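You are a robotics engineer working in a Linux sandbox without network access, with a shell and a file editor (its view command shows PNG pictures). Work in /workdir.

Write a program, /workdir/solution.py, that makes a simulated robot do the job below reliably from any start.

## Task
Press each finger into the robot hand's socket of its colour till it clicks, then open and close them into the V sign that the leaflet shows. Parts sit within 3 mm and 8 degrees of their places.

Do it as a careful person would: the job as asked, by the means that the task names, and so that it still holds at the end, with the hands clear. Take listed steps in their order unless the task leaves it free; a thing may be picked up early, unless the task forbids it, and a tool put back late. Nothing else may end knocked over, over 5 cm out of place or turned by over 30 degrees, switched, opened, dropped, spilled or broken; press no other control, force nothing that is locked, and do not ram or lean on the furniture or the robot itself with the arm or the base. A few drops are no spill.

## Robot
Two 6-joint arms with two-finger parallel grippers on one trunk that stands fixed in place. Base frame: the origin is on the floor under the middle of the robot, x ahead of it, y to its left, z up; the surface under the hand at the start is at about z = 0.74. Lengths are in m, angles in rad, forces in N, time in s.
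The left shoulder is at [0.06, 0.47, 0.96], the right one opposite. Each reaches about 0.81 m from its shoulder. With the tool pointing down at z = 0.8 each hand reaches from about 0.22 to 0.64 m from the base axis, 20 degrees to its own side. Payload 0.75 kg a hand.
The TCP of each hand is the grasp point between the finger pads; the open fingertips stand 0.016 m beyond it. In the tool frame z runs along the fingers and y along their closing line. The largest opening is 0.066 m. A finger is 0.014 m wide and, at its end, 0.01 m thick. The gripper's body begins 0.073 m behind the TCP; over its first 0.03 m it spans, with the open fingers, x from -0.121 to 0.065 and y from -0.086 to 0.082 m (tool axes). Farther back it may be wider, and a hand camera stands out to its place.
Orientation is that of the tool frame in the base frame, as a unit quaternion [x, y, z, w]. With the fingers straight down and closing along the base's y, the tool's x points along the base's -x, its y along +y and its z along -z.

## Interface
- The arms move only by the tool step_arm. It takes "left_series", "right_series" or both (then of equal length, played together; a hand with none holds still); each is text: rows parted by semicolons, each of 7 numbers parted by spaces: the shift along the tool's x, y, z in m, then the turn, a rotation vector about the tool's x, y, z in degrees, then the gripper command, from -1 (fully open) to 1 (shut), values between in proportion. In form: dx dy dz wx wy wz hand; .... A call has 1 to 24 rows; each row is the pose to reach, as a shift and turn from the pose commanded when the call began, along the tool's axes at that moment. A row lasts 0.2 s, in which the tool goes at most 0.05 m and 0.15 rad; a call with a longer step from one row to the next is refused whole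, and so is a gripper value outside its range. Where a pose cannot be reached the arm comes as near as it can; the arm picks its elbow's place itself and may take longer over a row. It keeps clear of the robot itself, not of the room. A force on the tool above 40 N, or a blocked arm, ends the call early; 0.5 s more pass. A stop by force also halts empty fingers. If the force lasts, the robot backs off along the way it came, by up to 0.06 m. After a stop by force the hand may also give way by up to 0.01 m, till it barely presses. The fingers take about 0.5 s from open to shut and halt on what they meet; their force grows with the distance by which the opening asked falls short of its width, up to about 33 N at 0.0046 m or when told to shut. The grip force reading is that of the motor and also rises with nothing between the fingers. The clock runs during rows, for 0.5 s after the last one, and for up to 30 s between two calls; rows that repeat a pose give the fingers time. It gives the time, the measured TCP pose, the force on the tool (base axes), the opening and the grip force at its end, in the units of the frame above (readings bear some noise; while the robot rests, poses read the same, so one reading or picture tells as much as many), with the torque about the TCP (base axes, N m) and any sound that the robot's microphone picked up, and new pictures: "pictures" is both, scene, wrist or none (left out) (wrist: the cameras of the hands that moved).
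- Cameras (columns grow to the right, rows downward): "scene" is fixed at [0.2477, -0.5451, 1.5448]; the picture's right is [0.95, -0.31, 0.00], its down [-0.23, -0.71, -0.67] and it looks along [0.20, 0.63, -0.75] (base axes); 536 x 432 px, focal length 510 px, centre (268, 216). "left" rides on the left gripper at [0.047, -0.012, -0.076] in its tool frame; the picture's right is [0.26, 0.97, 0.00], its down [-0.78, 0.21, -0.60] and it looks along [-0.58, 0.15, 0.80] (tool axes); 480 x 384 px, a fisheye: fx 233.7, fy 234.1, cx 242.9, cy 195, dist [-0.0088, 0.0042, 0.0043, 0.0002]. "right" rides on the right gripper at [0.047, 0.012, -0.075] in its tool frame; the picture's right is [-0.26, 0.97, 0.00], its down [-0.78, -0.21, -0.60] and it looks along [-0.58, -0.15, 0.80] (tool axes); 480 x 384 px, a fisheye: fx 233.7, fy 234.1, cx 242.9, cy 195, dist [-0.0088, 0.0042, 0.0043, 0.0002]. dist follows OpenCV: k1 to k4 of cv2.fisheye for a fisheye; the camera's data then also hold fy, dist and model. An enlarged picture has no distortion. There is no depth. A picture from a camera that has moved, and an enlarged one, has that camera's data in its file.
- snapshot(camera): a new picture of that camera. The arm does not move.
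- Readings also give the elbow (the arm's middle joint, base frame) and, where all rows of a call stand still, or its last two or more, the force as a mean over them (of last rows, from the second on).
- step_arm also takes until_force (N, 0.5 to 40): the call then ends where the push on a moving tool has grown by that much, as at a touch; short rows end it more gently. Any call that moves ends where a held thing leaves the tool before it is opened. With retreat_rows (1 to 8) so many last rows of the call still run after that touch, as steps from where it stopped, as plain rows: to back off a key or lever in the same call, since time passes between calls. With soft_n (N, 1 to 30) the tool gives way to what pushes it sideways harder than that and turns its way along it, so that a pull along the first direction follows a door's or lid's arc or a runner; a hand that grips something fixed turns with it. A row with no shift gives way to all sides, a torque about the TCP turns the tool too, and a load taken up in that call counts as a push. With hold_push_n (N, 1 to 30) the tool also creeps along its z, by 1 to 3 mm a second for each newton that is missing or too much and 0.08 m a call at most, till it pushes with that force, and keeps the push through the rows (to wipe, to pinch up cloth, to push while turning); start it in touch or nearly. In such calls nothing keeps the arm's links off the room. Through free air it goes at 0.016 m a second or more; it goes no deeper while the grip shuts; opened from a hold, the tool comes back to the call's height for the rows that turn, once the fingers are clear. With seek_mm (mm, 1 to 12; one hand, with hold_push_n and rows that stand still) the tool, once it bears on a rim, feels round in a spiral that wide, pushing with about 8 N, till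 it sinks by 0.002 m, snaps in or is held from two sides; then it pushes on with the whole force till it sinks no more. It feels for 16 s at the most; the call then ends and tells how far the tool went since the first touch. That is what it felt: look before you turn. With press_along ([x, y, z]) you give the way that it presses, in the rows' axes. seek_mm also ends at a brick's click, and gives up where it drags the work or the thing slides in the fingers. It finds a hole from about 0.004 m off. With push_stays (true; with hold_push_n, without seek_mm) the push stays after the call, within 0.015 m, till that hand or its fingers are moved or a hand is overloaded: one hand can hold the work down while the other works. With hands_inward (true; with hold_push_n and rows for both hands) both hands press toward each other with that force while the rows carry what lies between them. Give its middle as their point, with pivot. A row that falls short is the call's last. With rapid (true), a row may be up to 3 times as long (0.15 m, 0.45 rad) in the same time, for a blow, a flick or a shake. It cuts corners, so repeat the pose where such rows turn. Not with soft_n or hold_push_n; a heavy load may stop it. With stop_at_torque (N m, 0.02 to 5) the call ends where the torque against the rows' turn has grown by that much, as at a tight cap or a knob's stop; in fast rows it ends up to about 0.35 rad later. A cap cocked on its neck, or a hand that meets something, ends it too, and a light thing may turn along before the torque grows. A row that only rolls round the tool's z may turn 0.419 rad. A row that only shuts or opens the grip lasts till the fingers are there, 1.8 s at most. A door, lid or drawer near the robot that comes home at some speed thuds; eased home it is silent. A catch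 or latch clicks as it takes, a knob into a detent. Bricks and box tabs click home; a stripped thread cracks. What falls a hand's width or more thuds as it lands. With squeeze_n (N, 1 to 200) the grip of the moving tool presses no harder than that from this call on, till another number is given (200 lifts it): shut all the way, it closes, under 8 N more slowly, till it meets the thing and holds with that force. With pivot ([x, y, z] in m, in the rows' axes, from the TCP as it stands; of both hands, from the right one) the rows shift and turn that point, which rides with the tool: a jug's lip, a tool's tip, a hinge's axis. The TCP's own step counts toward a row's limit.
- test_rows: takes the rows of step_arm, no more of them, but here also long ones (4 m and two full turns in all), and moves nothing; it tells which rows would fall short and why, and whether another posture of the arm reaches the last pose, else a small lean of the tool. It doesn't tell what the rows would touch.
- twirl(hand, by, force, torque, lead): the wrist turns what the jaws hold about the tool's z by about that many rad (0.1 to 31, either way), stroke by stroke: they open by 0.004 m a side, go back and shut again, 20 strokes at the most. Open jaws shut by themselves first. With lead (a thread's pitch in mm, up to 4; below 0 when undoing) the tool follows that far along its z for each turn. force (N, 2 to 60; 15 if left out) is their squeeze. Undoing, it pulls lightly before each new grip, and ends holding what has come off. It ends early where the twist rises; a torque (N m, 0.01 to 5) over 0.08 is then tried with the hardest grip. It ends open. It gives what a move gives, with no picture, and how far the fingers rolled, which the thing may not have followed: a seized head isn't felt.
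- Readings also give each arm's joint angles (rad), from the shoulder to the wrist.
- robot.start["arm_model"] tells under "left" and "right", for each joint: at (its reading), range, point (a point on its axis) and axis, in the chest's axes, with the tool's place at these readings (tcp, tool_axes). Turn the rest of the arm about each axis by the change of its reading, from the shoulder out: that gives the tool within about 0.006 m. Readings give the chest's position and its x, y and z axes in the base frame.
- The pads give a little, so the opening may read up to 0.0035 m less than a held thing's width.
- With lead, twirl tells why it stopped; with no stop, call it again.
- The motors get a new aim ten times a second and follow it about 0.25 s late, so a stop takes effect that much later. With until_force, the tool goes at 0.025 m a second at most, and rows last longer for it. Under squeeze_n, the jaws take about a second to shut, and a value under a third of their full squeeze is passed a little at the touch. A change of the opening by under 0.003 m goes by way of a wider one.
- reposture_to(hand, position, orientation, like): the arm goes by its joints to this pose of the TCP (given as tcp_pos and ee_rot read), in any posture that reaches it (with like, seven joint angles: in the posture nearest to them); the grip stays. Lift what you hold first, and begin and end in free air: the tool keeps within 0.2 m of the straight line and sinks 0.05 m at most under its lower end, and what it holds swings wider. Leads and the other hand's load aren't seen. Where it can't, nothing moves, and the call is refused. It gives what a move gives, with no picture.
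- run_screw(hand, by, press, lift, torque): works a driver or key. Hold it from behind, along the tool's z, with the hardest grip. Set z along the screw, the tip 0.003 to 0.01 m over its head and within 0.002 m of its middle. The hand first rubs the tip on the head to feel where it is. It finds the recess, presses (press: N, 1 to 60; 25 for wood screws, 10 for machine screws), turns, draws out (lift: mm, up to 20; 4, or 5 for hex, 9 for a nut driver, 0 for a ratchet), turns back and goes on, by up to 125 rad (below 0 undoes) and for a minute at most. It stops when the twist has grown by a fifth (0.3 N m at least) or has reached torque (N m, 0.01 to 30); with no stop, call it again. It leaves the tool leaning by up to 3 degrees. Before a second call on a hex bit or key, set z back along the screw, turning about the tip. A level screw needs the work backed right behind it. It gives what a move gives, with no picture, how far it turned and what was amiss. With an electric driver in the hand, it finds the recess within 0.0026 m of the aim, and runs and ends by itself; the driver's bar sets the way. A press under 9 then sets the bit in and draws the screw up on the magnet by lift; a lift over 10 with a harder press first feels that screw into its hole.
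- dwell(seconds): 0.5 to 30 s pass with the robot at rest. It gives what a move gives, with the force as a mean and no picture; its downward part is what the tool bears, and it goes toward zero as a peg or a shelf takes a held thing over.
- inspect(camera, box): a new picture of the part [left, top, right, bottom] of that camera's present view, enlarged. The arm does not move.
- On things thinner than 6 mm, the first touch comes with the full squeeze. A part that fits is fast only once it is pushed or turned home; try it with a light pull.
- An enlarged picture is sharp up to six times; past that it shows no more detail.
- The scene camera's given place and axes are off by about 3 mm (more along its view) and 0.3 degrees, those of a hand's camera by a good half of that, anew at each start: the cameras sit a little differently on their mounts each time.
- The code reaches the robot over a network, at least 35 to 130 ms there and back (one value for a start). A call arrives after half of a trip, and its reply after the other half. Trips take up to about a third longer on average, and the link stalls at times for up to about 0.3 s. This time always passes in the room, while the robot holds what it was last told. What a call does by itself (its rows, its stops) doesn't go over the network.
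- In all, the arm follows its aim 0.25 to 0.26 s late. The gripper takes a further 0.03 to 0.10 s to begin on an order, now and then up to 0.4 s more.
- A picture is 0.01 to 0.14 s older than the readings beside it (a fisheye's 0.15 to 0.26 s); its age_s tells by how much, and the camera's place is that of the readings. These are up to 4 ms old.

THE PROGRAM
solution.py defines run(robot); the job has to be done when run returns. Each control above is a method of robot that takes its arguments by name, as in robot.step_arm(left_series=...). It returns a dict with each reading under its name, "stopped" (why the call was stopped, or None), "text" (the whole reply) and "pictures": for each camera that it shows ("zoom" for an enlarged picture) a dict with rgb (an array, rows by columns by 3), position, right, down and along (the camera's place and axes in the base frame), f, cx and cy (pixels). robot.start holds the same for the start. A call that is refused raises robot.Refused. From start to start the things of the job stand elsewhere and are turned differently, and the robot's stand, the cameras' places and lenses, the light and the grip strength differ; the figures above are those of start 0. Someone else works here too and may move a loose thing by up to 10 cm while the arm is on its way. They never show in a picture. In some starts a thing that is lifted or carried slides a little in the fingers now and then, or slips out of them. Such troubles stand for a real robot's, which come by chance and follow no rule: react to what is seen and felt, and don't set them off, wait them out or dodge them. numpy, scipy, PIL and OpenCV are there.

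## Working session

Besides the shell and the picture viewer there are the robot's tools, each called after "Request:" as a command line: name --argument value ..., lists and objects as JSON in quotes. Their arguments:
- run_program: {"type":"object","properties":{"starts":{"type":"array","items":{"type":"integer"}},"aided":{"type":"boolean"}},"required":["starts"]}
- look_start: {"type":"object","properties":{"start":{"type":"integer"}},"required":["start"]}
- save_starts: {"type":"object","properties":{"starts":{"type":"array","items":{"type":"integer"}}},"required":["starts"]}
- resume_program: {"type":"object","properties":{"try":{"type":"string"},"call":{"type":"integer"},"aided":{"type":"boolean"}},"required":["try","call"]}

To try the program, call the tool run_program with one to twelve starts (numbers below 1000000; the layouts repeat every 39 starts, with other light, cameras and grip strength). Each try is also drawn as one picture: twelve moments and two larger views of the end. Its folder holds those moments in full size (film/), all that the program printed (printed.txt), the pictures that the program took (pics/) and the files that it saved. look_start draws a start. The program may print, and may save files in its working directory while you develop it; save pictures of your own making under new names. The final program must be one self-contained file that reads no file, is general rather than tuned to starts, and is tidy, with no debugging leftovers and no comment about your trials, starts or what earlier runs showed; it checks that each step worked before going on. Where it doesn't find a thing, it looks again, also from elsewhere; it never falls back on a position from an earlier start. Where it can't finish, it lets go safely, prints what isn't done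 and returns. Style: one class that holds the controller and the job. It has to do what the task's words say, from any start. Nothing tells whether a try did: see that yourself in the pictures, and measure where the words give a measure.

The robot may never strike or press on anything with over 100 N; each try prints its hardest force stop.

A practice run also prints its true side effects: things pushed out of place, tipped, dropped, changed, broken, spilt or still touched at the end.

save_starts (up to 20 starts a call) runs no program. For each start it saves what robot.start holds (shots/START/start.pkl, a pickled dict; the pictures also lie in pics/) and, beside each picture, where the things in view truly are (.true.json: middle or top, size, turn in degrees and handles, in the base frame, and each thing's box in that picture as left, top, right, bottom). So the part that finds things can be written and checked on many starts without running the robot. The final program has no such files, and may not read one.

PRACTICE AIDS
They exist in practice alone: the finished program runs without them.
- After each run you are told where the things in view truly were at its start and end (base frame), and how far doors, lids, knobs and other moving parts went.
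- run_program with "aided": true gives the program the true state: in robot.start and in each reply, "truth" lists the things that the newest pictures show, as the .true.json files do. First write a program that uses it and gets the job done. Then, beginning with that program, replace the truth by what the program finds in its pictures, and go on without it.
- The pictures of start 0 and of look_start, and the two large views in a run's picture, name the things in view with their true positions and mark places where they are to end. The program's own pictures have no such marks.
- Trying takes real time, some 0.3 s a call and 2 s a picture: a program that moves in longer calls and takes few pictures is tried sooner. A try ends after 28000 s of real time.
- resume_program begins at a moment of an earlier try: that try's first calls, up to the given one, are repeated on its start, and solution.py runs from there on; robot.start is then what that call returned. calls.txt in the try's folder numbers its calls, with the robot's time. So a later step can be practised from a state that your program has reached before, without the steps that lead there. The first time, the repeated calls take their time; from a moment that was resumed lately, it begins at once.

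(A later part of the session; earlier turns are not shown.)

View /workdir/tmp/v.png

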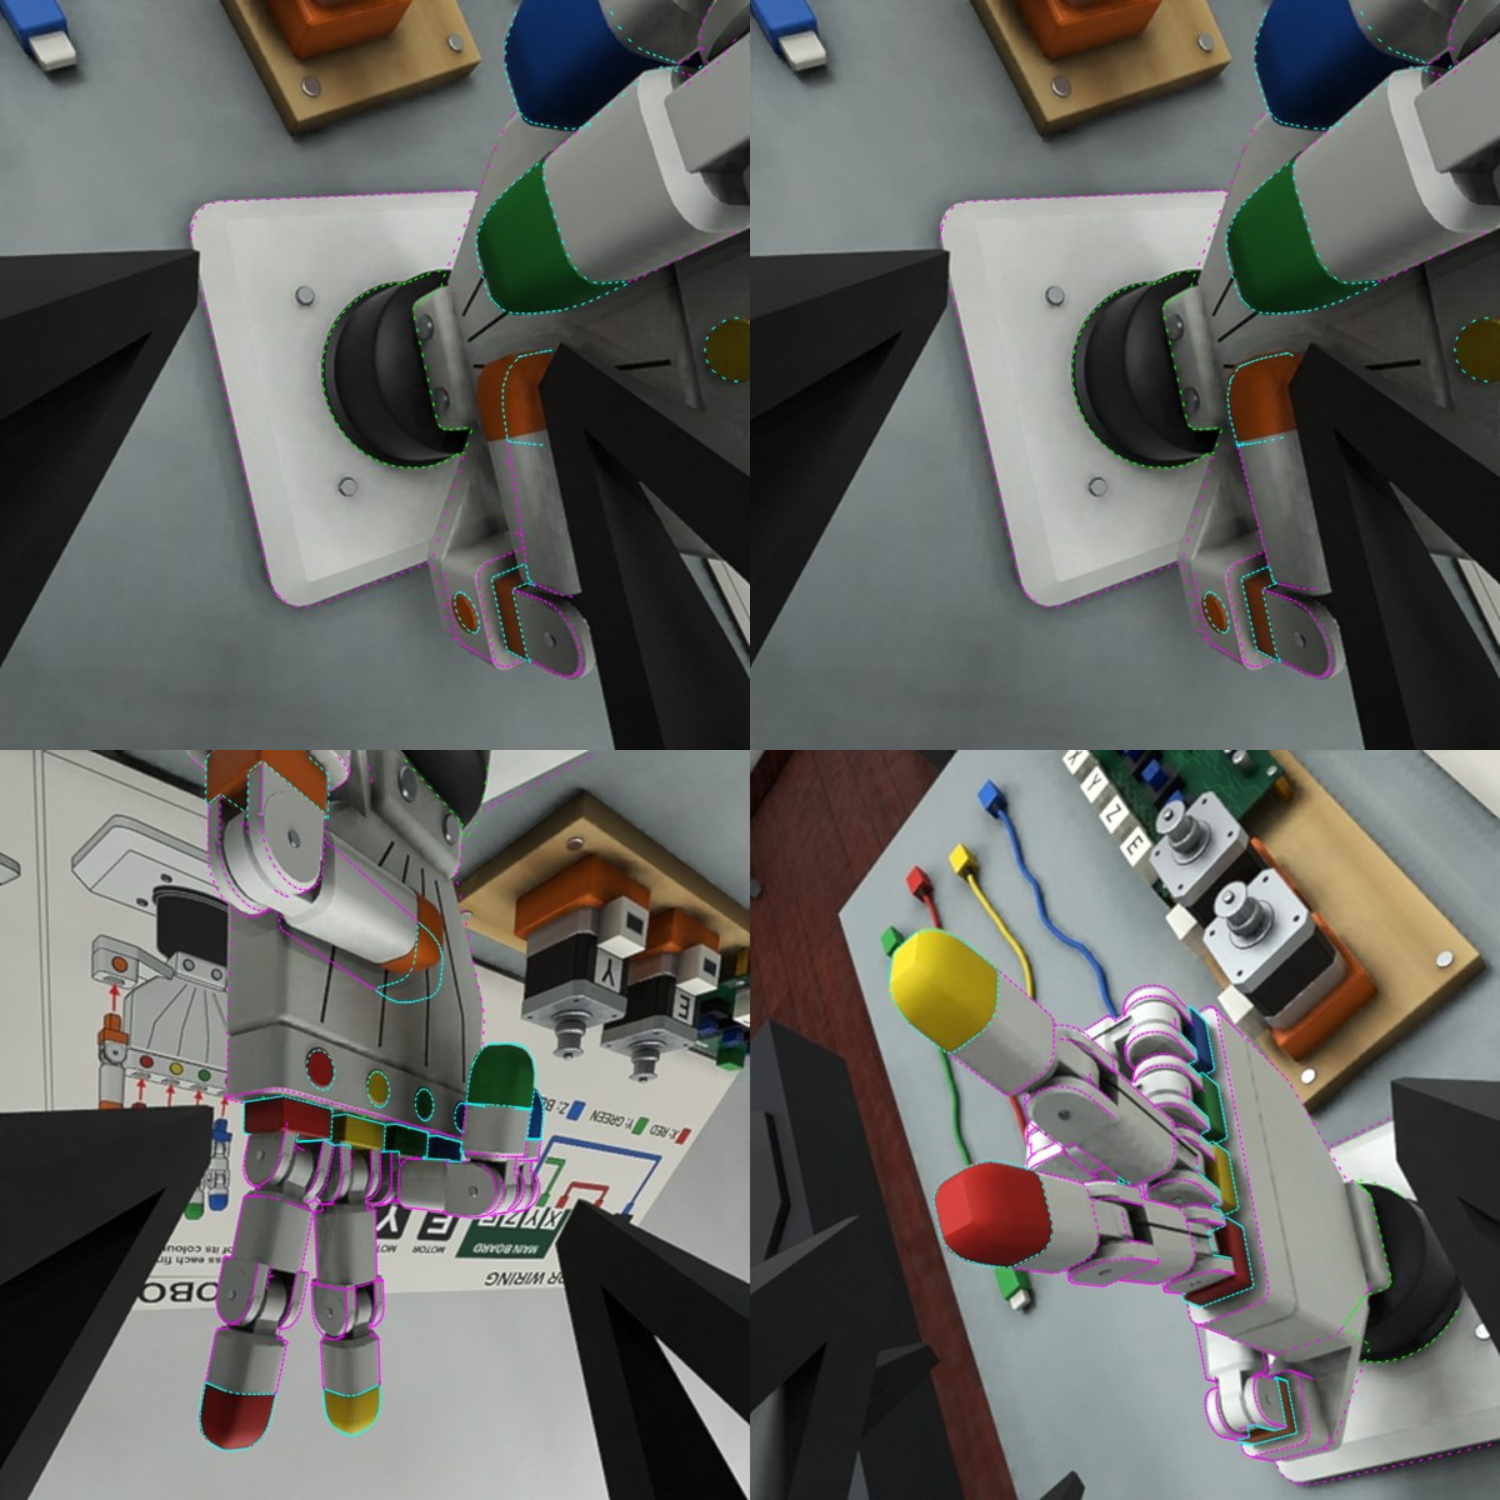

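```bash
cd /workdir && ls && ls src && wc -l src/*.py && cat bak.sh build.py tmp/ed.py
```

```text
__pycache__
bak.sh
build.py
dev
mont.py
pics
runs
shots
solution.py
src
start0
tmp
tr.sh
ts.sh
a_geometry.py
b_shapes.py
c_models.py
d_vision.py
e_arm.py
f_room.py
g_grips.py
m_job.py
p_plan.py
p_plan2.py
q_moves.py
r_look.py
r_survey.py
s_fetch.py
t_pose.py
u_run.py
    76 src/a_geometry.py
    68 src/b_shapes.py
    91 src/c_models.py
   277 src/d_vision.py
    79 src/e_arm.py
    93 src/f_room.py
   184 src/g_grips.py
    65 src/m_job.py
   275 src/p_plan.py
    97 src/p_plan2.py
    96 src/q_moves.py
   109 src/r_look.py
   124 src/r_survey.py
   182 src/s_fetch.py
    75 src/t_pose.py
   108 src/u_run.py
  1999 total
#!/bin/bash
cd /workdir; for f in src/*.py; do echo "#### $f"; cat $f; done > tmp/sol_full.py
import glob,re
s=''.join(open(f).read() for f in sorted(glob.glob('/workdir/src/*.py')))
s=''.join(l for l in s.splitlines(True) if not l.lstrip().startswith('log('))
open('/workdir/tmp/sol_clean.py','w').write(s)
print(len(s.splitlines()),'lines; longest',max(map(len,s.splitlines())))
def sub(p,a,b):
    p='/workdir/src/'+p; s=open(p).read(); assert s.count(a)==1,(p,a,s.count(a)); open(p,'w').write(s.replace(a,b))
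```

```bash
cd /workdir && cat src/a_geometry.py src/b_shapes.py src/c_models.py
```

```text
"""Presses five fingers into a printed robot hand and poses them as the V sign.

The wrist cameras find the parts by matching the edges of their shapes. Every close move is made relative to what the
camera on that arm sees, since the arms' own readings are too coarse. The job is rehearsed first, to choose the grips, the
order of the fingers and whether the hand has to be slid within reach.
"""
import functools
import itertools
from types import SimpleNamespace

import cv2
import numpy as np
from scipy.sparse.csgraph import dijkstra
from scipy.spatial import ConvexHull
from scipy.spatial.transform import Rotation

MM = 0.001
DEG = np.pi / 180
X, Y, Z = np.eye(3)
TABLE = 0.74


# ---------------------------------------------------------------- poses

def pose(turn=(0, 0, 0), at=(0, 0, 0)):
    """4 x 4 pose from a rotation vector and a position."""
    T = np.eye(4)
    T[:3, :3] = cv2.Rodrigues(np.asarray(turn, float))[0]
    T[:3, 3] = at
    return T


def shift(x=0.0, y=0.0, z=0.0):
    T = np.eye(4)
    T[:3, 3] = x, y, z
    return T


def spin(axis, degrees):
    return pose(axis * degrees * DEG)


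def inv(T):
    U = np.eye(4)
    U[:3, :3] = T[:3, :3].T
    U[:3, 3] = -U[:3, :3] @ T[:3, 3]
    return U


def carry(T, points):
    return np.asarray(points) @ T[:3, :3].T + T[:3, 3]


def turn_of(T):
    return Rotation.from_matrix(T[:3, :3]).as_rotvec()


def unit(v):
    return v / np.maximum(np.linalg.norm(v, axis=-1, keepdims=True), 1e-12)


def between(A, B, t):
    """The pose a share t of the way from A to B."""
    D = inv(A) @ B
    return A @ pose(turn_of(D) * t, D[:3, 3] * t)


def apart(A, B):
    """Distance and angle between two poses."""
    D = inv(A) @ B
    return np.linalg.norm(D[:3, 3]), np.linalg.norm(turn_of(D))


def heading(T):
    return np.degrees(np.arctan2(T[1, 0], T[0, 0]))


# ---------------------------------------------------------------- shapes (drawn in mm)

WHITE, BLACK, SHADE, RED, ORANGE, YELLOW, GREEN, BLUE, UNKNOWN = range(9)


def outline(half_x, half_y, radius=0.0, steps=4):
    """Corner points of a rounded rectangle, counter-clockwise."""
    points = []
    for k, (sx, sy) in enumerate([(1, 1), (-1, 1), (-1, -1), (1, -1)]):
        for a in np.radians(90 * k + np.linspace(0, 90, steps + 1 if radius else 1)):
            points.append([sx * (half_x - radius) + radius * np.cos(a), sy * (half_y - radius) + radius * np.sin(a)])
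    return np.array(points)


def circle(radius, steps=24):
    a = np.arange(steps) * 2 * np.pi / steps
    return radius * np.c_[np.cos(a), np.sin(a)]


def stack(*layers, at=(0, 0)):
    """Points of (outline, height) layers."""
    return np.vstack([np.c_[points + at, np.full(len(points), z)] for points, z in layers])


def prism(points, z0, z1, at=(0, 0)):
    return stack((points, z0), (points, z1), at=at)


def edge_samples(a, b, normals, tones, spacing):
    """Rows of point, direction, the two faces' normals, inner and outer tone and share of the length."""
    length = np.linalg.norm(b - a)
    n = max(1, round(length / spacing))
    return [np.r_[a + (b - a) * (i + 0.5) / n, (b - a) / length, *normals, *tones, length / n] for i in range(n)]


def solid(points, tone, sharp=False, spacing=1.5):
    """A convex solid. Its silhouette counts as an edge, and so do its creases if it is sharp."""
    points = np.asarray(points, float) * MM
    hull = ConvexHull(points)
    rows = []
    for i, near in enumerate(hull.neighbors):
        for k, j in enumerate(near):
            if j > i and hull.equations[i, :3] @ hull.equations[j, :3] < 0.9999:
                a, b = points[np.delete(hull.simplices[i], k)]
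                rows += edge_samples(a, b, hull.equations[[i, j], :3], (tone, UNKNOWN), spacing * MM)
    middle = (points.min(0) + points.max(0)) / 2
    return SimpleNamespace(planes=np.unique(hull.equations.round(7), axis=0), middle=middle, tone=tone, sharp=sharp,
                           radius=np.linalg.norm(points - middle, axis=1).max(), edges=np.array(rows), marks=[])


def mark(host, points, normal, inside, outside, spacing=1.5, slope=0.0):
    """Draws a closed line (counter-clockwise about normal) on a solid; slope leans its face inward."""
    points = np.asarray(points, float) * MM
    for a, b in zip(points, np.roll(points, -1, 0)):
        outward = unit(np.cross(b - a, normal))
        host.marks += edge_samples(a, b, (unit(normal - slope * outward), outward), (inside, outside), spacing * MM)


def body(*solids):
    """A rigid group of solids with all their edge samples in one table."""
    rows = [np.c_[table, np.full((len(table), 3), (i, kind, s.sharp))]
            for i, s in enumerate(solids) for kind, table in enumerate((s.edges, s.marks)) if len(table)]
    t = np.vstack(rows)
    return SimpleNamespace(solids=solids, point=t[:, :3], direction=t[:, 3:6], n1=t[:, 6:9], n2=t[:, 9:12],
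                           inside=t[:, 12].astype(int), outside=t[:, 13].astype(int), length=t[:, 14],
                           owner=t[:, 15].astype(int), drawn=t[:, 16] > 0, sharp=t[:, 17] > 0)



# ---------------------------------------------------------------- the parts
# The hand's frame sits on the middle of its top face, with the palm toward -y. A finger's frame sits under its
# collar and is turned like the hand once it is in its socket. The holder's frame sits on the thumb's slot.

def finger_shape(tone, slot, socket, hinge, lengths):
    """A finger: a base with peg and collar, then one segment for each length, each on a hinge about its x."""
    hinge = shift(z=18 * MM) @ hinge
    section, arc = outline(8.8, 8.3, 4.7), np.radians(np.arange(0, 181, 20))
    cheek = np.vstack([8.2 * np.c_[np.cos(arc), np.sin(arc)], [[-8.2, -10], [8.2, -10]]])

    def cheeks(T):
        return [solid(carry(T, prism(cheek, 4.8 * s, 9.2 * s)[:, [2, 0, 1]] * MM) / MM, WHITE, True) for s in (1, -1)]

    def shaft(end):
        return [solid(prism(circle(7, 16), -4.6, 4.6)[:, [2, 0, 1]], WHITE), solid(prism(outline(4.6, 6), 0, 11), WHITE),
                solid(prism(section, 11, end), WHITE)]

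    peg = prism(np.array([[3.4, -4.5], [5.8, 4.5], [-5.8, 4.5], [-3.4, -4.5]]), -14, 0)
    bodies = [body(solid(prism(outline(9.15, 8.9), 0, 8.7), tone), solid(peg, tone), *cheeks(hinge))]
    bodies += [body(*shaft(length - 10), *cheeks(shift(z=length * MM))) for length in lengths[:-1]]
    end = lengths[-1]
    dome = [(section * scale, end - drop) for scale, drop in ((1, 17), (1, 9.9), (0.94, 5.8), (0.78, 2.3), (0.54, 0))]
    bodies.append(body(*shaft(end - 17), solid(stack(*dome), tone)))
    return SimpleNamespace(tone=tone, slot=shift(slot * MM), socket=shift(*np.array(socket) * MM), hinge=hinge,
                           lengths=np.array(lengths) * MM, bodies=bodies)


FINGERS = {"blue": finger_shape(BLUE, -92, (-36, 0, 0), spin(Y, -8), (34.3, 35)),
           "red": finger_shape(RED, -46, (36, 0, 0), spin(Y, 12), (39.1, 43.2)),
           "orange": finger_shape(ORANGE, 0, (64, -24, -62), spin(Z, -90), (59.2,)),
           "green": finger_shape(GREEN, 46, (-12, 0, 0), spin(Y, -7), (40.2, 42.1)),
           "yellow": finger_shape(YELLOW, 92, (12, 0, 0), spin(Y, -7), (45.1, 44.5))}


def segments(name, T, bends):
    """Poses of a finger's base and segments, for its hinges' angles in degrees."""
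    shape = FINGERS[name]
    poses, joint = [T], T @ shape.hinge
    for length, bend in zip(shape.lengths, bends):
        poses.append(joint @ spin(X, bend))
        joint = poses[-1] @ shift(z=length)
    return poses


def finger_points(name, T, bends):
    return np.vstack([carry(S, part.point) for part, S in zip(FINGERS[name].bodies, segments(name, T, bends))])


def resting(name, bends):
    """The poses in which a finger can lie on a level surface, with one of its coloured ends over the origin."""
    points, faces = finger_points(name, np.eye(4), bends), []
    ends = np.array([np.zeros(3), carry(segments(name, np.eye(4), bends)[-1], Z * (FINGERS[name].lengths[-1] - 8 * MM))])
    for face in sorted(ConvexHull(points).equations, key=lambda face: -face @ [*points.mean(0), 1]):
        if len(faces) < 4 and all(face[:3] @ other[:3] < 0.7 for other in faces):
            faces.append(face)
    turns = [pose(Rotation.align_vectors([-Z], [face[:3]])[0].as_rotvec()) for face in faces]
    return [shift(-x, -y, -face[3]) @ turn for face, turn in zip(faces, turns) for x, y, _ in carry(turn, ends)]


def hand_shape():
    bar = solid(prism(outline(50, 13, 4), -16, 0), WHITE, True, 2)
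    block = solid(prism(outline(13, 13, 4), -78, -62, at=(64, -24)), WHITE, True, 2)
    rim = np.array([[4.6, -6], [7.7, 6], [-7.7, 6], [-4.6, -6]])
    hole = np.array([[3.7, -4.8], [6.2, 4.8], [-6.2, 4.8], [-3.7, -4.8]])
    for name, finger in FINGERS.items():
        host, (x, y, z) = block if name == "orange" else bar, finger.socket[:3, 3] / MM
        mark(host, stack((rim, z), at=(x, y)), Z, WHITE, WHITE)
        mark(host, stack((hole, z - 1.0), at=(x, y)), Z, SHADE, WHITE, slope=1.0)
        mark(host, prism(circle(5.2, 16), y - 13.3, 0, at=(x, z - 7.7))[:16, [0, 2, 1]], -Y, finger.tone, WHITE)
    palm = stack(*[(outline(half, 13, 3, 2), z) for half, z in ((50, -16), (49, -48), (24, -86))])
    strut = prism(np.array([[20, -13], [44, 8], [76, -14], [76, -35], [54, -36]]), -85, -78)
    column = stack((circle(28, 32), -98), (circle(30, 32), -100), (circle(33.5, 32), -135))
    plate = stack((outline(76, 68, 12), -156), (outline(76, 68, 12), -148), (outline(68, 59, 1, 2), -140))
    return body(bar, block, *[solid(points, tone, spacing=4) for points, tone in (
        (palm, WHITE), (prism(outline(20.6, 16.8, 3, 2), -98, -86), WHITE), (strut, WHITE), (column, BLACK),
        (prism(circle(36, 32), -140, -135), BLACK), (plate, WHITE))])


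HAND = hand_shape()
HOLDER = body(solid(prism(outline(114.6, 24.6), -36, 0, at=(0, 8)), BLACK, spacing=3))
JAW_MIDDLE = shift(x=4.2 * MM)
JAW_TIP = solid([[s * x, y, z] for s in (1, -1) for x, y, z in (
    (5.1, -0.2, 15.1), (5.1, 0.3, 15.1), (24, 5, -39), (12.6, 25, -30))], BLACK)
JAW = body(JAW_TIP, solid(prism(outline(26, 10), -75, -36, at=(0, 17)), BLACK))


def jaws(T, opening, shape=JAW):
    return [(shape, T @ JAW_MIDDLE @ spin(Z, turn) @ shift(y=opening / 2)) for turn in (0, 180)]
```

```bash
cd /workdir && cat src/d_vision.py src/e_arm.py
```

```text
# ---------------------------------------------------------------- matching shapes to pictures

GREY = np.ones(3) / 3
TINTS = {RED: (1, -0.5, -0.5), ORANGE: (1, -0.15, -0.85), YELLOW: (0.55, 0.45, -1), GREEN: (-0.65, 1, -0.35),
         BLUE: (-0.8, -0.2, 1)}
CHANNELS = np.array([TINTS.get(tone, GREY) for tone in range(9)], np.float32)


def camera_pose(picture):
    u, _, vt = np.linalg.svd(np.column_stack([picture["right"], picture["down"], picture["along"]]))
    T = shift(*picture["position"])
    T[:3, :3] = u @ vt
    return T


def project(picture, points):
    """Pixel positions of points given in the camera's frame."""
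    flat, depth = points[..., :2], points[..., 2:]
    if picture.get("model") == "fisheye":
        angle = np.arctan2(np.linalg.norm(flat, axis=-1, keepdims=True), depth)
        ideal = unit(flat) * angle * np.polyval([*picture["dist"][::-1], 1], angle ** 2)
    else:
        ideal = flat / np.maximum(depth, 1e-4)
    return ideal * [picture["f"], picture.get("fy", picture["f"])] + [picture["cx"] - 0.5, picture["cy"] - 0.5]


def first_hit(scene, rays, skip=None, grow=None):
    """Range and tone of the first solid that each unit ray from the camera meets. scene: (body, pose) pairs."""
    reach, tone = np.full(len(rays), np.inf), np.full(len(rays), UNKNOWN)
    for b, (thing, T) in enumerate(scene):
        eye, local = inv(T)[:3, 3], rays @ T[:3, :3]
        margin = grow[b] if grow else 0.0
        for i, s in enumerate(thing.solids):
            to = s.middle - eye
            near = to @ to - (local @ to) ** 2 < (s.radius + 2 * margin) ** 2
            if skip is not None:
                near &= (skip[0] != b) | (skip[1] != i)
            near = np.flatnonzero(near)
            rate = local[near] @ s.planes[:, :3].T
            t = (margin - s.planes[:, :3] @ eye - s.planes[:, 3]) / np.where(np.abs(rate) < 1e-9, 1e-9, rate)
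            enter = np.where(rate < 0, t, -np.inf).max(1, initial=-np.inf)
            leave = np.where(rate >= 0, t, np.inf).min(1, initial=np.inf)
            hit = (enter < leave) & (leave > 0) & (enter < reach[near])
            reach[near[hit]], tone[near[hit]] = enter[hit], s.tone
    return reach, tone


def visible_edges(picture, scene, blockers=(), most=900):
    """Samples of the scene's edges that the picture should show, each with the contrast to expect across it."""
    rows = []
    for b, (thing, T) in enumerate(scene):
        view = unit(inv(T)[:3, 3] - thing.point)
        f1, f2 = (thing.n1 * view).sum(1), (thing.n2 * view).sum(1)
        rim = (f1 * f2 < 0) & ~thing.drawn
        crease = thing.sharp & ~thing.drawn & (np.minimum(f1, f2) > 0.15) & ((thing.n1 * thing.n2).sum(1) < 0.8)
        i = np.flatnonzero(rim | crease | thing.drawn & (f1 > 0.2))
        outward = np.where(thing.drawn[i, None], thing.n2[i], thing.n1[i] + thing.n2[i])
        rows.append(np.c_[thing.point[i], carry(T, thing.point[i]), thing.direction[i] @ T[:3, :3].T,
                          outward @ T[:3, :3].T, thing.length[i], np.full(len(i), b), thing.owner[i], thing.inside[i],
                          thing.outside[i], rim[i], crease[i]])
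    t = np.vstack(rows)
    pixel = project(picture, t[:, 3:6])
    height, width = picture["rgb"].shape[:2]
    keep = np.flatnonzero((t[:, 5] > 0.01) & (pixel > 3).all(1) & (pixel < [width - 4, height - 4]).all(1))
    keep = keep[::max(1, len(keep) // (2 * most))]
    t, pixel = t[keep], pixel[keep]
    point, link, owner = t[:, 3:6], t[:, 13].astype(int), t[:, 14].astype(int)
    inside, outside, rim, crease = t[:, 15].astype(int), t[:, 16].astype(int), t[:, 17] > 0, t[:, 18] > 0
    ray, distance = unit(point), np.linalg.norm(point, axis=1)
    across = unit(np.cross(ray, t[:, 6:9]))
    across *= np.where((across * t[:, 9:12]).sum(1) < 0, -1, 1)[:, None]
    step = np.maximum(0.4 * MM, distance / picture["f"])[:, None]
    beyond, tone = first_hit(scene, unit(point + step * across), (link, owner))
    within, _ = first_hit(scene, unit(point - step * across), (link, owner))
    seen = within > distance - 1.0 * MM
    outside = np.where(rim, tone, np.where(crease, inside, outside))
    seen &= ~(rim & (outside == inside) & ((beyond < distance + 3 * MM) | (inside != WHITE)))
    if blockers:
        screen, _ = first_hit(blockers, ray, grow=[1.0 * MM] * len(blockers))
        seen &= screen > distance - 1.5 * MM
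        outside = np.where(rim & (screen < beyond), BLACK, outside)
        seen &= (inside != BLACK) | ~np.isfinite(screen)
    tangent = project(picture, point + 0.1 * MM * t[:, 6:9]) - pixel
    normal = unit(tangent[:, ::-1] * [1, -1])
    normal *= np.where((normal * (project(picture, point + 0.1 * MM * across) - pixel)).sum(1) < 0, -1, 1)[:, None]

    tinted_in, tinted_out = np.isin(inside, list(TINTS)), np.isin(outside, list(TINTS))
    channel = np.where(tinted_in, inside, np.where(tinted_out, outside, WHITE))
    rise = np.select([tinted_in, tinted_out, inside == outside, np.isin(inside, (BLACK, SHADE)), outside == BLACK],
                     [-1, 1, 0, 1, -1], 0)
    trust = np.select([tinted_in | tinted_out, rise != 0, outside == UNKNOWN], [2.0, 1.0, 0.6], 0.4)
    weight = trust * t[:, 12] * np.linalg.norm(tangent, axis=1) / (0.1 * MM)
    i = np.flatnonzero(seen & (weight > 0))
    return SimpleNamespace(local=t[i, :3], link=link[i], pixel=pixel[i], normal=normal[i], channel=channel[i],
                           rise=rise[i], weight=weight[i])


def gradients(picture, blur):
    """Gradient of each tone's channel; a clear step gives about 1 or more."""
    cache = picture.setdefault("gradients", {})
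    if blur not in cache:
        rgb = cv2.GaussianBlur(picture["rgb"].astype(np.float32), (0, 0), blur)
        level = 0.5 * cv2.dilate(rgb.max(2), np.ones((7, 7))) + 0.25 * np.percentile(rgb, 95) + 5
        gain = (16 * np.hypot(blur, 0.8) / level)[..., None]
        cache[blur] = [cv2.Sobel(rgb, cv2.CV_32F, dx, 1 - dx, scale=1 / 8) @ CHANNELS.T * gain for dx in (1, 0)]
    return cache[blur]


def contrast(gx, gy, nx, ny, rise):
    """How well a gradient shows an edge with this normal; rise is the sign to expect, or 0 for either."""
    over, askew = gx * nx + gy * ny, np.abs(gx * ny - gy * nx)
    return np.maximum(np.where(rise == 0, np.abs(over), over * rise) - 0.7 * askew, 0)


def nearest_edges(picture, edges, span):
    """How far along its normal each sample finds its edge, and how sure that is."""
    steps = np.linspace(-span, span, 2 * int(min(2 * span, 14)) + 1)
    at = edges.pixel[:, None] + steps[:, None] * edges.normal[:, None]
    u, v = np.clip(at, 0, np.array(picture["rgb"].shape[1::-1]) - 1.001).transpose(2, 0, 1)
    i, j, channel = v.astype(int), u.astype(int), edges.channel[:, None]
    a, b = v - i, u - j
    gx, gy = [(g[i, j, channel] * (1 - b) + g[i, j + 1, channel] * b) * (1 - a)
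              + (g[i + 1, j, channel] * (1 - b) + g[i + 1, j + 1, channel] * b) * a
              for g in gradients(picture, 0.7 if span < 6 else 1.5)]
    value = contrast(gx, gy, edges.normal[:, :1], edges.normal[:, 1:], edges.rise[:, None])
    left, mid, right = value[:, :-2], value[:, 1:-1], value[:, 2:]
    strength = mid / (mid + 0.6) * (mid > left) * (mid >= right)
    i, k = np.arange(len(mid)), np.argmax(strength * np.exp(-0.8 * (steps[1:-1] / span) ** 2), 1)
    fine = 0.5 * (right - left)[i, k] / np.maximum((2 * mid - left - right)[i, k], 1e-6)
    return steps[k + 1] + np.clip(fine, -0.5, 0.5) * (steps[1] - steps[0]), strength[i, k]


def linearised(view, edges, x):
    """Pixel positions of the edge samples at parameters x, and their derivatives."""
    def pixels(parameters):
        poses = np.array([T for _, T in view.build(parameters)])[edges.link]
        return project(view.picture, np.einsum("nij,nj->ni", poses[:, :3, :3], edges.local) + poses[:, :3, 3])

    at = pixels(x)
    return at, np.stack([pixels(x + d) - at for d in 1e-3 * np.eye(len(x))], 2) * 1e3


def guesses(view, count, stride=3):
    """The likeliest parameters, by trying many turns of the shapes at every slide across the picture."""
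    chance, size = np.random.default_rng(0), view.size
    edges = visible_edges(view.picture, view.build(np.zeros(size)), view.blockers(np.zeros(size)))
    if len(edges.weight) < 10:
        return []
    total = np.cumsum(edges.weight)
    some = np.searchsorted(total, np.linspace(0, total[-1], 242)[1:-1])
    edges = SimpleNamespace(**{key: value[some] for key, value in vars(edges).items()})
    at, J = linearised(view, edges, np.zeros(size))
    mean = J.mean(0)
    slide_to_x = mean.T @ np.linalg.inv(mean @ mean.T + 1e-6 * np.eye(2))
    reach = int(np.clip(2.8 * np.linalg.norm(mean, 2), 2 * stride, 100) / stride)
    slides = stride * (np.moveaxis(np.indices((2 * reach + 1,) * 2)[::-1], 0, 2) - reach)

    direction = np.round(np.arctan2(edges.normal[:, 1], edges.normal[:, 0]) / (np.pi / 8)).astype(int)
    kinds, kind = np.unique(np.c_[edges.channel, edges.rise, direction], axis=0, return_inverse=True)
    gx, gy = [g[::stride, ::stride] for g in gradients(view.picture, 0.75 * stride)]
    maps = np.array([contrast(gx[..., c], gy[..., c], np.cos(d * np.pi / 8), np.sin(d * np.pi / 8), r) for c, r, d in kinds])
    maps = np.pad(maps / (maps + 0.6), [(0, 0), (2 * reach,) * 2, (2 * reach,) * 2], constant_values=0.1).astype(np.float32)
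    windows = np.lib.stride_tricks.sliding_window_view(maps, slides.shape[:2], (1, 2))

    def tried(x):
        x = x - slide_to_x @ mean @ x
        u, v = np.clip(np.round((at + J @ x) / stride).astype(int) + reach, 0, np.array(windows.shape[2:0:-1]) - 1).T
        slid = x + slides @ slide_to_x.T
        score = windows[kind.ravel(), v, u].mean(0) * np.exp(-0.01 * (slid ** 2).sum(2))
        return score.max(), slid.reshape(-1, size)[score.argmax()]

    trials = [tried(x) for x in chance.normal(0, 1, (250, size)) * np.linspace(0, 1.5, 250)[:, None] ** 0.3]
    for jitter in (0.5, 0.25):
        trials = sorted(trials, key=lambda trial: -trial[0])[:12]
        trials += [tried(x + chance.normal(0, jitter, size)) for _, x in trials for _ in range(10)]
    found = []
    for _, x in sorted(trials, key=lambda trial: -trial[0]):
        if len(found) < count and all(np.linalg.norm(J @ (x - other), axis=1).mean() > 2 * stride for other in found):
            found.append(x)
    return found


def refine(views, x):
    """Moves the parameters till the shapes' edges lie on the pictures'. Tells how much of each body's edges was found."""
    for stage, reach in enumerate((9, 9, 6, 6, 4, 3, 2.5, 2.5)):
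        if stage in (0, 2, 5):
            samples = [visible_edges(view.picture, view.build(x), view.blockers(x)) for view in views]
        rows = []
        for view, edges in zip(views, samples):
            edges.pixel, J = linearised(view, edges, x)
            across = np.einsum("nij,ni->nj", J, edges.normal)
            rows.append((across, *nearest_edges(view.picture, edges, reach), edges.weight, edges.link))
        J, gap, strength, weight, link = map(np.concatenate, zip(*rows))
        move = np.zeros(len(x))
        for _ in range(4):
            w = weight * strength / 8 / (1 + ((gap - J @ move) / (0.3 * reach)) ** 2) ** 2
            H = J.T * w @ J + np.eye(len(x))
            move = np.linalg.solve(H, J.T @ (w * gap) - (stage >= 5) * x / (1 + x ** 2 / 4))
        x = x + move
    found = weight * ((np.abs(gap - J @ move) < 1.2) & (strength > 0.25))
    share = found.sum() / (weight.sum() + 10)
    return SimpleNamespace(x=x, error=np.sqrt(np.diag(np.linalg.inv(H))), share=share, link=link, weight=weight, found=found,
                           score=np.sqrt(share * found.sum()) * np.exp(-0.01 * x @ x))


def fit(views, search):
    """Fits the views' common parameters, each of which is expected within about 1 of 0.

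    A view has a picture, build(parameters) and blockers(parameters), which give (body, pose in the camera's
    frame) pairs: of what is to be matched, and of what may hide it.
    """
    starts = [np.zeros(views[0].size)] + [x for view in views if search for x in guesses(view, 4 // len(views))]
    return max((refine(views, x) for x in starts), key=lambda result: result.score)


def camera_mount(picture, tool, opening):
    """A wrist camera's true pose in its tool's frame, from where it shows the jaws."""
    def mount(x):
        return shift(*1.7 * MM * x) @ inv(tool) @ camera_pose(picture)

    tip = body(JAW_TIP)
    view = SimpleNamespace(picture=picture, build=lambda x: jaws(inv(mount(x)), opening, tip), blockers=lambda x: [], size=3)
    return mount(fit([view], True).x)


def in_view(lens, camera, points, blockers, depth=0.0):
    """Which points a camera at this pose has in its picture, at most a depth behind the blockers' surfaces."""
    points, blockers = carry(inv(camera), points), [(thing, inv(camera) @ T) for thing, T in blockers]
    pixel = project(lens, points)
    inside = ((pixel > 15) & (pixel < np.array(lens["rgb"].shape[1::-1]) - 15)).all(1)
    return inside & (first_hit(blockers, unit(points))[0] > np.linalg.norm(points, axis=1) - depth)


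def sampler(picture):
    """A function that gives the picture's tint and brightness at points in its camera's frame; both are 0 outside it."""
    def sample(points):
        pixels = np.clip(project(picture, points.astype(np.float32)) + 1.5, 0, np.array(value.shape[::-1]) - 1).astype(int)
        return tints[pixels[..., 1], pixels[..., 0]], value[pixels[..., 1], pixels[..., 0]]

    rgb = np.pad(cv2.GaussianBlur(picture["rgb"].astype(np.float32), (0, 0), 0.8), [(1, 1), (1, 1), (0, 0)])
    hue, purity, value = cv2.split(cv2.cvtColor(rgb, cv2.COLOR_RGB2HSV))
    tints = np.array([RED, ORANGE, YELLOW, GREEN, BLUE, RED])[np.digitize(hue, (14, 37, 80, 180, 290))]
    tints *= (purity > 0.45) & (value > 0.25 * np.percentile(value, 90))
    return sample


def patches(picture, camera, tone):
    """The middles of the small patches of a tone that a picture shows, taken to lie just over the table."""
    grid = np.stack(np.broadcast_arrays(*np.ogrid[0.15:0.75:2 * MM, -0.55:0.55:2 * MM], TABLE + 9 * MM), 2)
    tinted = sampler(picture)(carry(inv(camera), grid))[0] == tone
    _, _, stats, middles = cv2.connectedComponentsWithStats(tinted.astype(np.uint8))
    return [grid[int(i), int(j)] for (j, i), area in zip(middles, stats[:, cv2.CC_STAT_AREA]) if 12 < area < 400]


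def sweep(picture, camera, things, places, count, step):
    """The likeliest poses of (body, pose) pairs near these places: where the picture has their tones, amid bare table."""
    chance, view, sample = np.random.default_rng(0), inv(camera), sampler(picture)
    cloud = chance.choice(np.vstack([carry(T, thing.point) for thing, T in things]), 400) + chance.normal(0, 8 * MM, (400, 3))
    slides = step * np.array(list(itertools.product(np.arange(-4.5, 5), np.arange(-4.5, 5), [0])))
    trials = []
    for place in places:
        rays = unit(carry(view @ place, cloud))
        reach, tone = first_hit([(thing, view @ place @ T) for thing, T in things], rays)
        reach = np.where(np.isfinite(reach), reach, (camera[2, 3] - TABLE) / np.maximum(-rays @ camera[2, :3], 0.1))
        tint, value = sample(rays * reach[:, None] + (slides @ camera[:3, :3])[:, None])
        level = value / (np.percentile(value[:, tone == UNKNOWN], 60, axis=1, keepdims=True) + 1)
        seen = np.select([tint > 0, level == 0, level < 0.5, level > 1.08], [tint, SHADE, BLACK, WHITE], UNKNOWN)
        member = np.eye(9)[tone]
        weight = member.sum(0) ** 0.3
        match = np.log(0.1 + (seen == tone) @ member / (member.sum(0) + 1)) @ weight / weight.sum()
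        trials.append((match.max(), shift(*slides[match.argmax()]) @ place))
    found = []
    for _, T in sorted(trials, key=lambda trial: -trial[0]):
        if len(found) < count and all(np.any(np.array(apart(T, other)) > (0.04, 0.4)) for other in found):
            found.append(T)
    return found

# ---------------------------------------------------------------- arm kinematics

def arm_geometry(model, chest):
    """Link lengths, joint senses and ranges of a waist-shoulder-elbow arm with a three-axis wrist."""
    real = [0, 1, 3, 4, 5, 6]
    shoulder, elbow, wrist = np.array(model["point"])[[1, 3, 5]]
    sense = np.sign(model["axis"][0][2])
    upper = np.linalg.norm(elbow - shoulder)
    return SimpleNamespace(real=real, shoulder=shoulder + chest, upper=upper, fore=np.linalg.norm(wrist - elbow),
                           tool=np.linalg.norm(model["tcp"] - wrist), sense=np.array([sense, 1, 1, sense, 1, sense]),
                           crook=np.arccos((elbow - shoulder)[2] / upper) - model["at"][1],
                           limits=np.array(model["range"])[real])


def links(arm, joints):
    """Poses of shoulder, elbow, wrist (before its roll) and tool."""
    q = joints * arm.sense
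    shoulder = pose(Z * q[0], arm.shoulder) @ pose(Y * (q[1] + arm.crook))
    elbow = shoulder @ pose(Y * (q[2] - arm.crook), Z * arm.upper)
    wrist = elbow @ pose(Z * q[3], Z * arm.fore) @ pose(Y * q[4])
    return shoulder, elbow, wrist, wrist @ pose(Z * q[5], Z * arm.tool)


def posture(arm, T):
    """Joint angles, elbow up and wrist bent forward, that put the tool at T (one pose or an array of them)."""
    wrist = T[..., :3, 3] - arm.tool * T[..., :3, 2] - arm.shoulder
    span = np.linalg.norm(wrist, axis=-1)
    bend = np.arccos(np.clip((span ** 2 - arm.upper ** 2 - arm.fore ** 2) / (2 * arm.upper * arm.fore), -1, 1))
    lean = np.arccos(wrist[..., 2] / span) - np.arctan2(arm.fore * np.sin(bend), arm.upper + arm.fore * np.cos(bend))
    waist = np.arctan2(wrist[..., 1], wrist[..., 0])
    cw, sw, cp, sp = np.cos(waist), np.sin(waist), np.cos(lean + bend), np.sin(lean + bend)
    x, y, z = np.moveaxis(T[..., :3, :3], (-2, -1), (0, 1))
    R = np.array([cp * (cw * x + sw * y) - sp * z, cw * y - sw * x, sp * (cw * x + sw * y) + cp * z])
    return arm.sense * np.stack([waist, lean - arm.crook, bend + arm.crook, np.arctan2(R[1, 2], R[0, 2]),
                                 np.arccos(np.clip(R[2, 2], -1, 1)), np.arctan2(R[2, 1], -R[2, 0])], -1)


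def strain(arm, joints, spare=0.12):
    """A cost that grows toward the joints' limits, straight joints and the folded elbow, and is infinite close to them."""
    lowest = np.maximum(arm.limits[:, 0], [-np.inf, -np.inf, arm.crook + 0.2, -np.inf, 0.2, -np.inf])
    highest = np.minimum(arm.limits[:, 1], [np.inf, np.inf, 2.75, np.inf, np.inf, np.inf])
    slack = np.minimum(joints - lowest, highest - joints) - spare
    return np.where(slack.min(-1) > 0, 2 * np.exp(-np.abs(slack) / 0.2).sum(-1), np.inf)


def dead_band(arm, joints):
    """How far each joint's aim can lie below and above its angle before it moves; the shoulder's takes in the sag."""
    wrist = links(arm, joints)[2][:3, 3] - arm.shoulder
    return -0.001 * np.array([2, 7 + 72 * np.hypot(*wrist[:2]), 11, 1, 4, 1.5]), 0.001 * np.array([2, 0, 1, 1, 1.5, 1.5])


def best_way(stops, crowding):
    """Joint angles, one for each row, that lead from the first stop to the second by way of any others; or None.

    A leg costs its rows and their crowding(joints), which is worked out only for legs that promise the best way.
    """
    def leg(a, b):
        return np.linspace(stops[a], stops[b], int(rows[a, b]) + 2)[1:]

    change = np.abs(stops[:, None] - stops)
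    rows = np.maximum(change @ (0.55, 0.55, 0.42, 0.15, 0.22, 0.06) / 0.04, change.sum(2) / 0.13)
    cost, known = 1 + 1.6 * rows, set()
    for _ in range(1500):
        previous, way = dijkstra(cost, indices=1, return_predecessors=True)[1], [0]
        while way[-1] > 1 or len(way) == 1:
            way.append(previous[way[-1]])
        if way[-1] < 0:
            break
        legs = list(zip(way, way[1:]))
        if known.issuperset(legs):
            return np.vstack([leg(a, b) for a, b in legs])
        for a, b in set(legs) - known:
            total = 1 + rows[a, b]
            for joints in leg(a, b):
                total += crowding(joints) if np.isfinite(total) else 0
            cost[a, b] = cost[b, a] = total
            known.update({(a, b), (b, a)})
    return None
```

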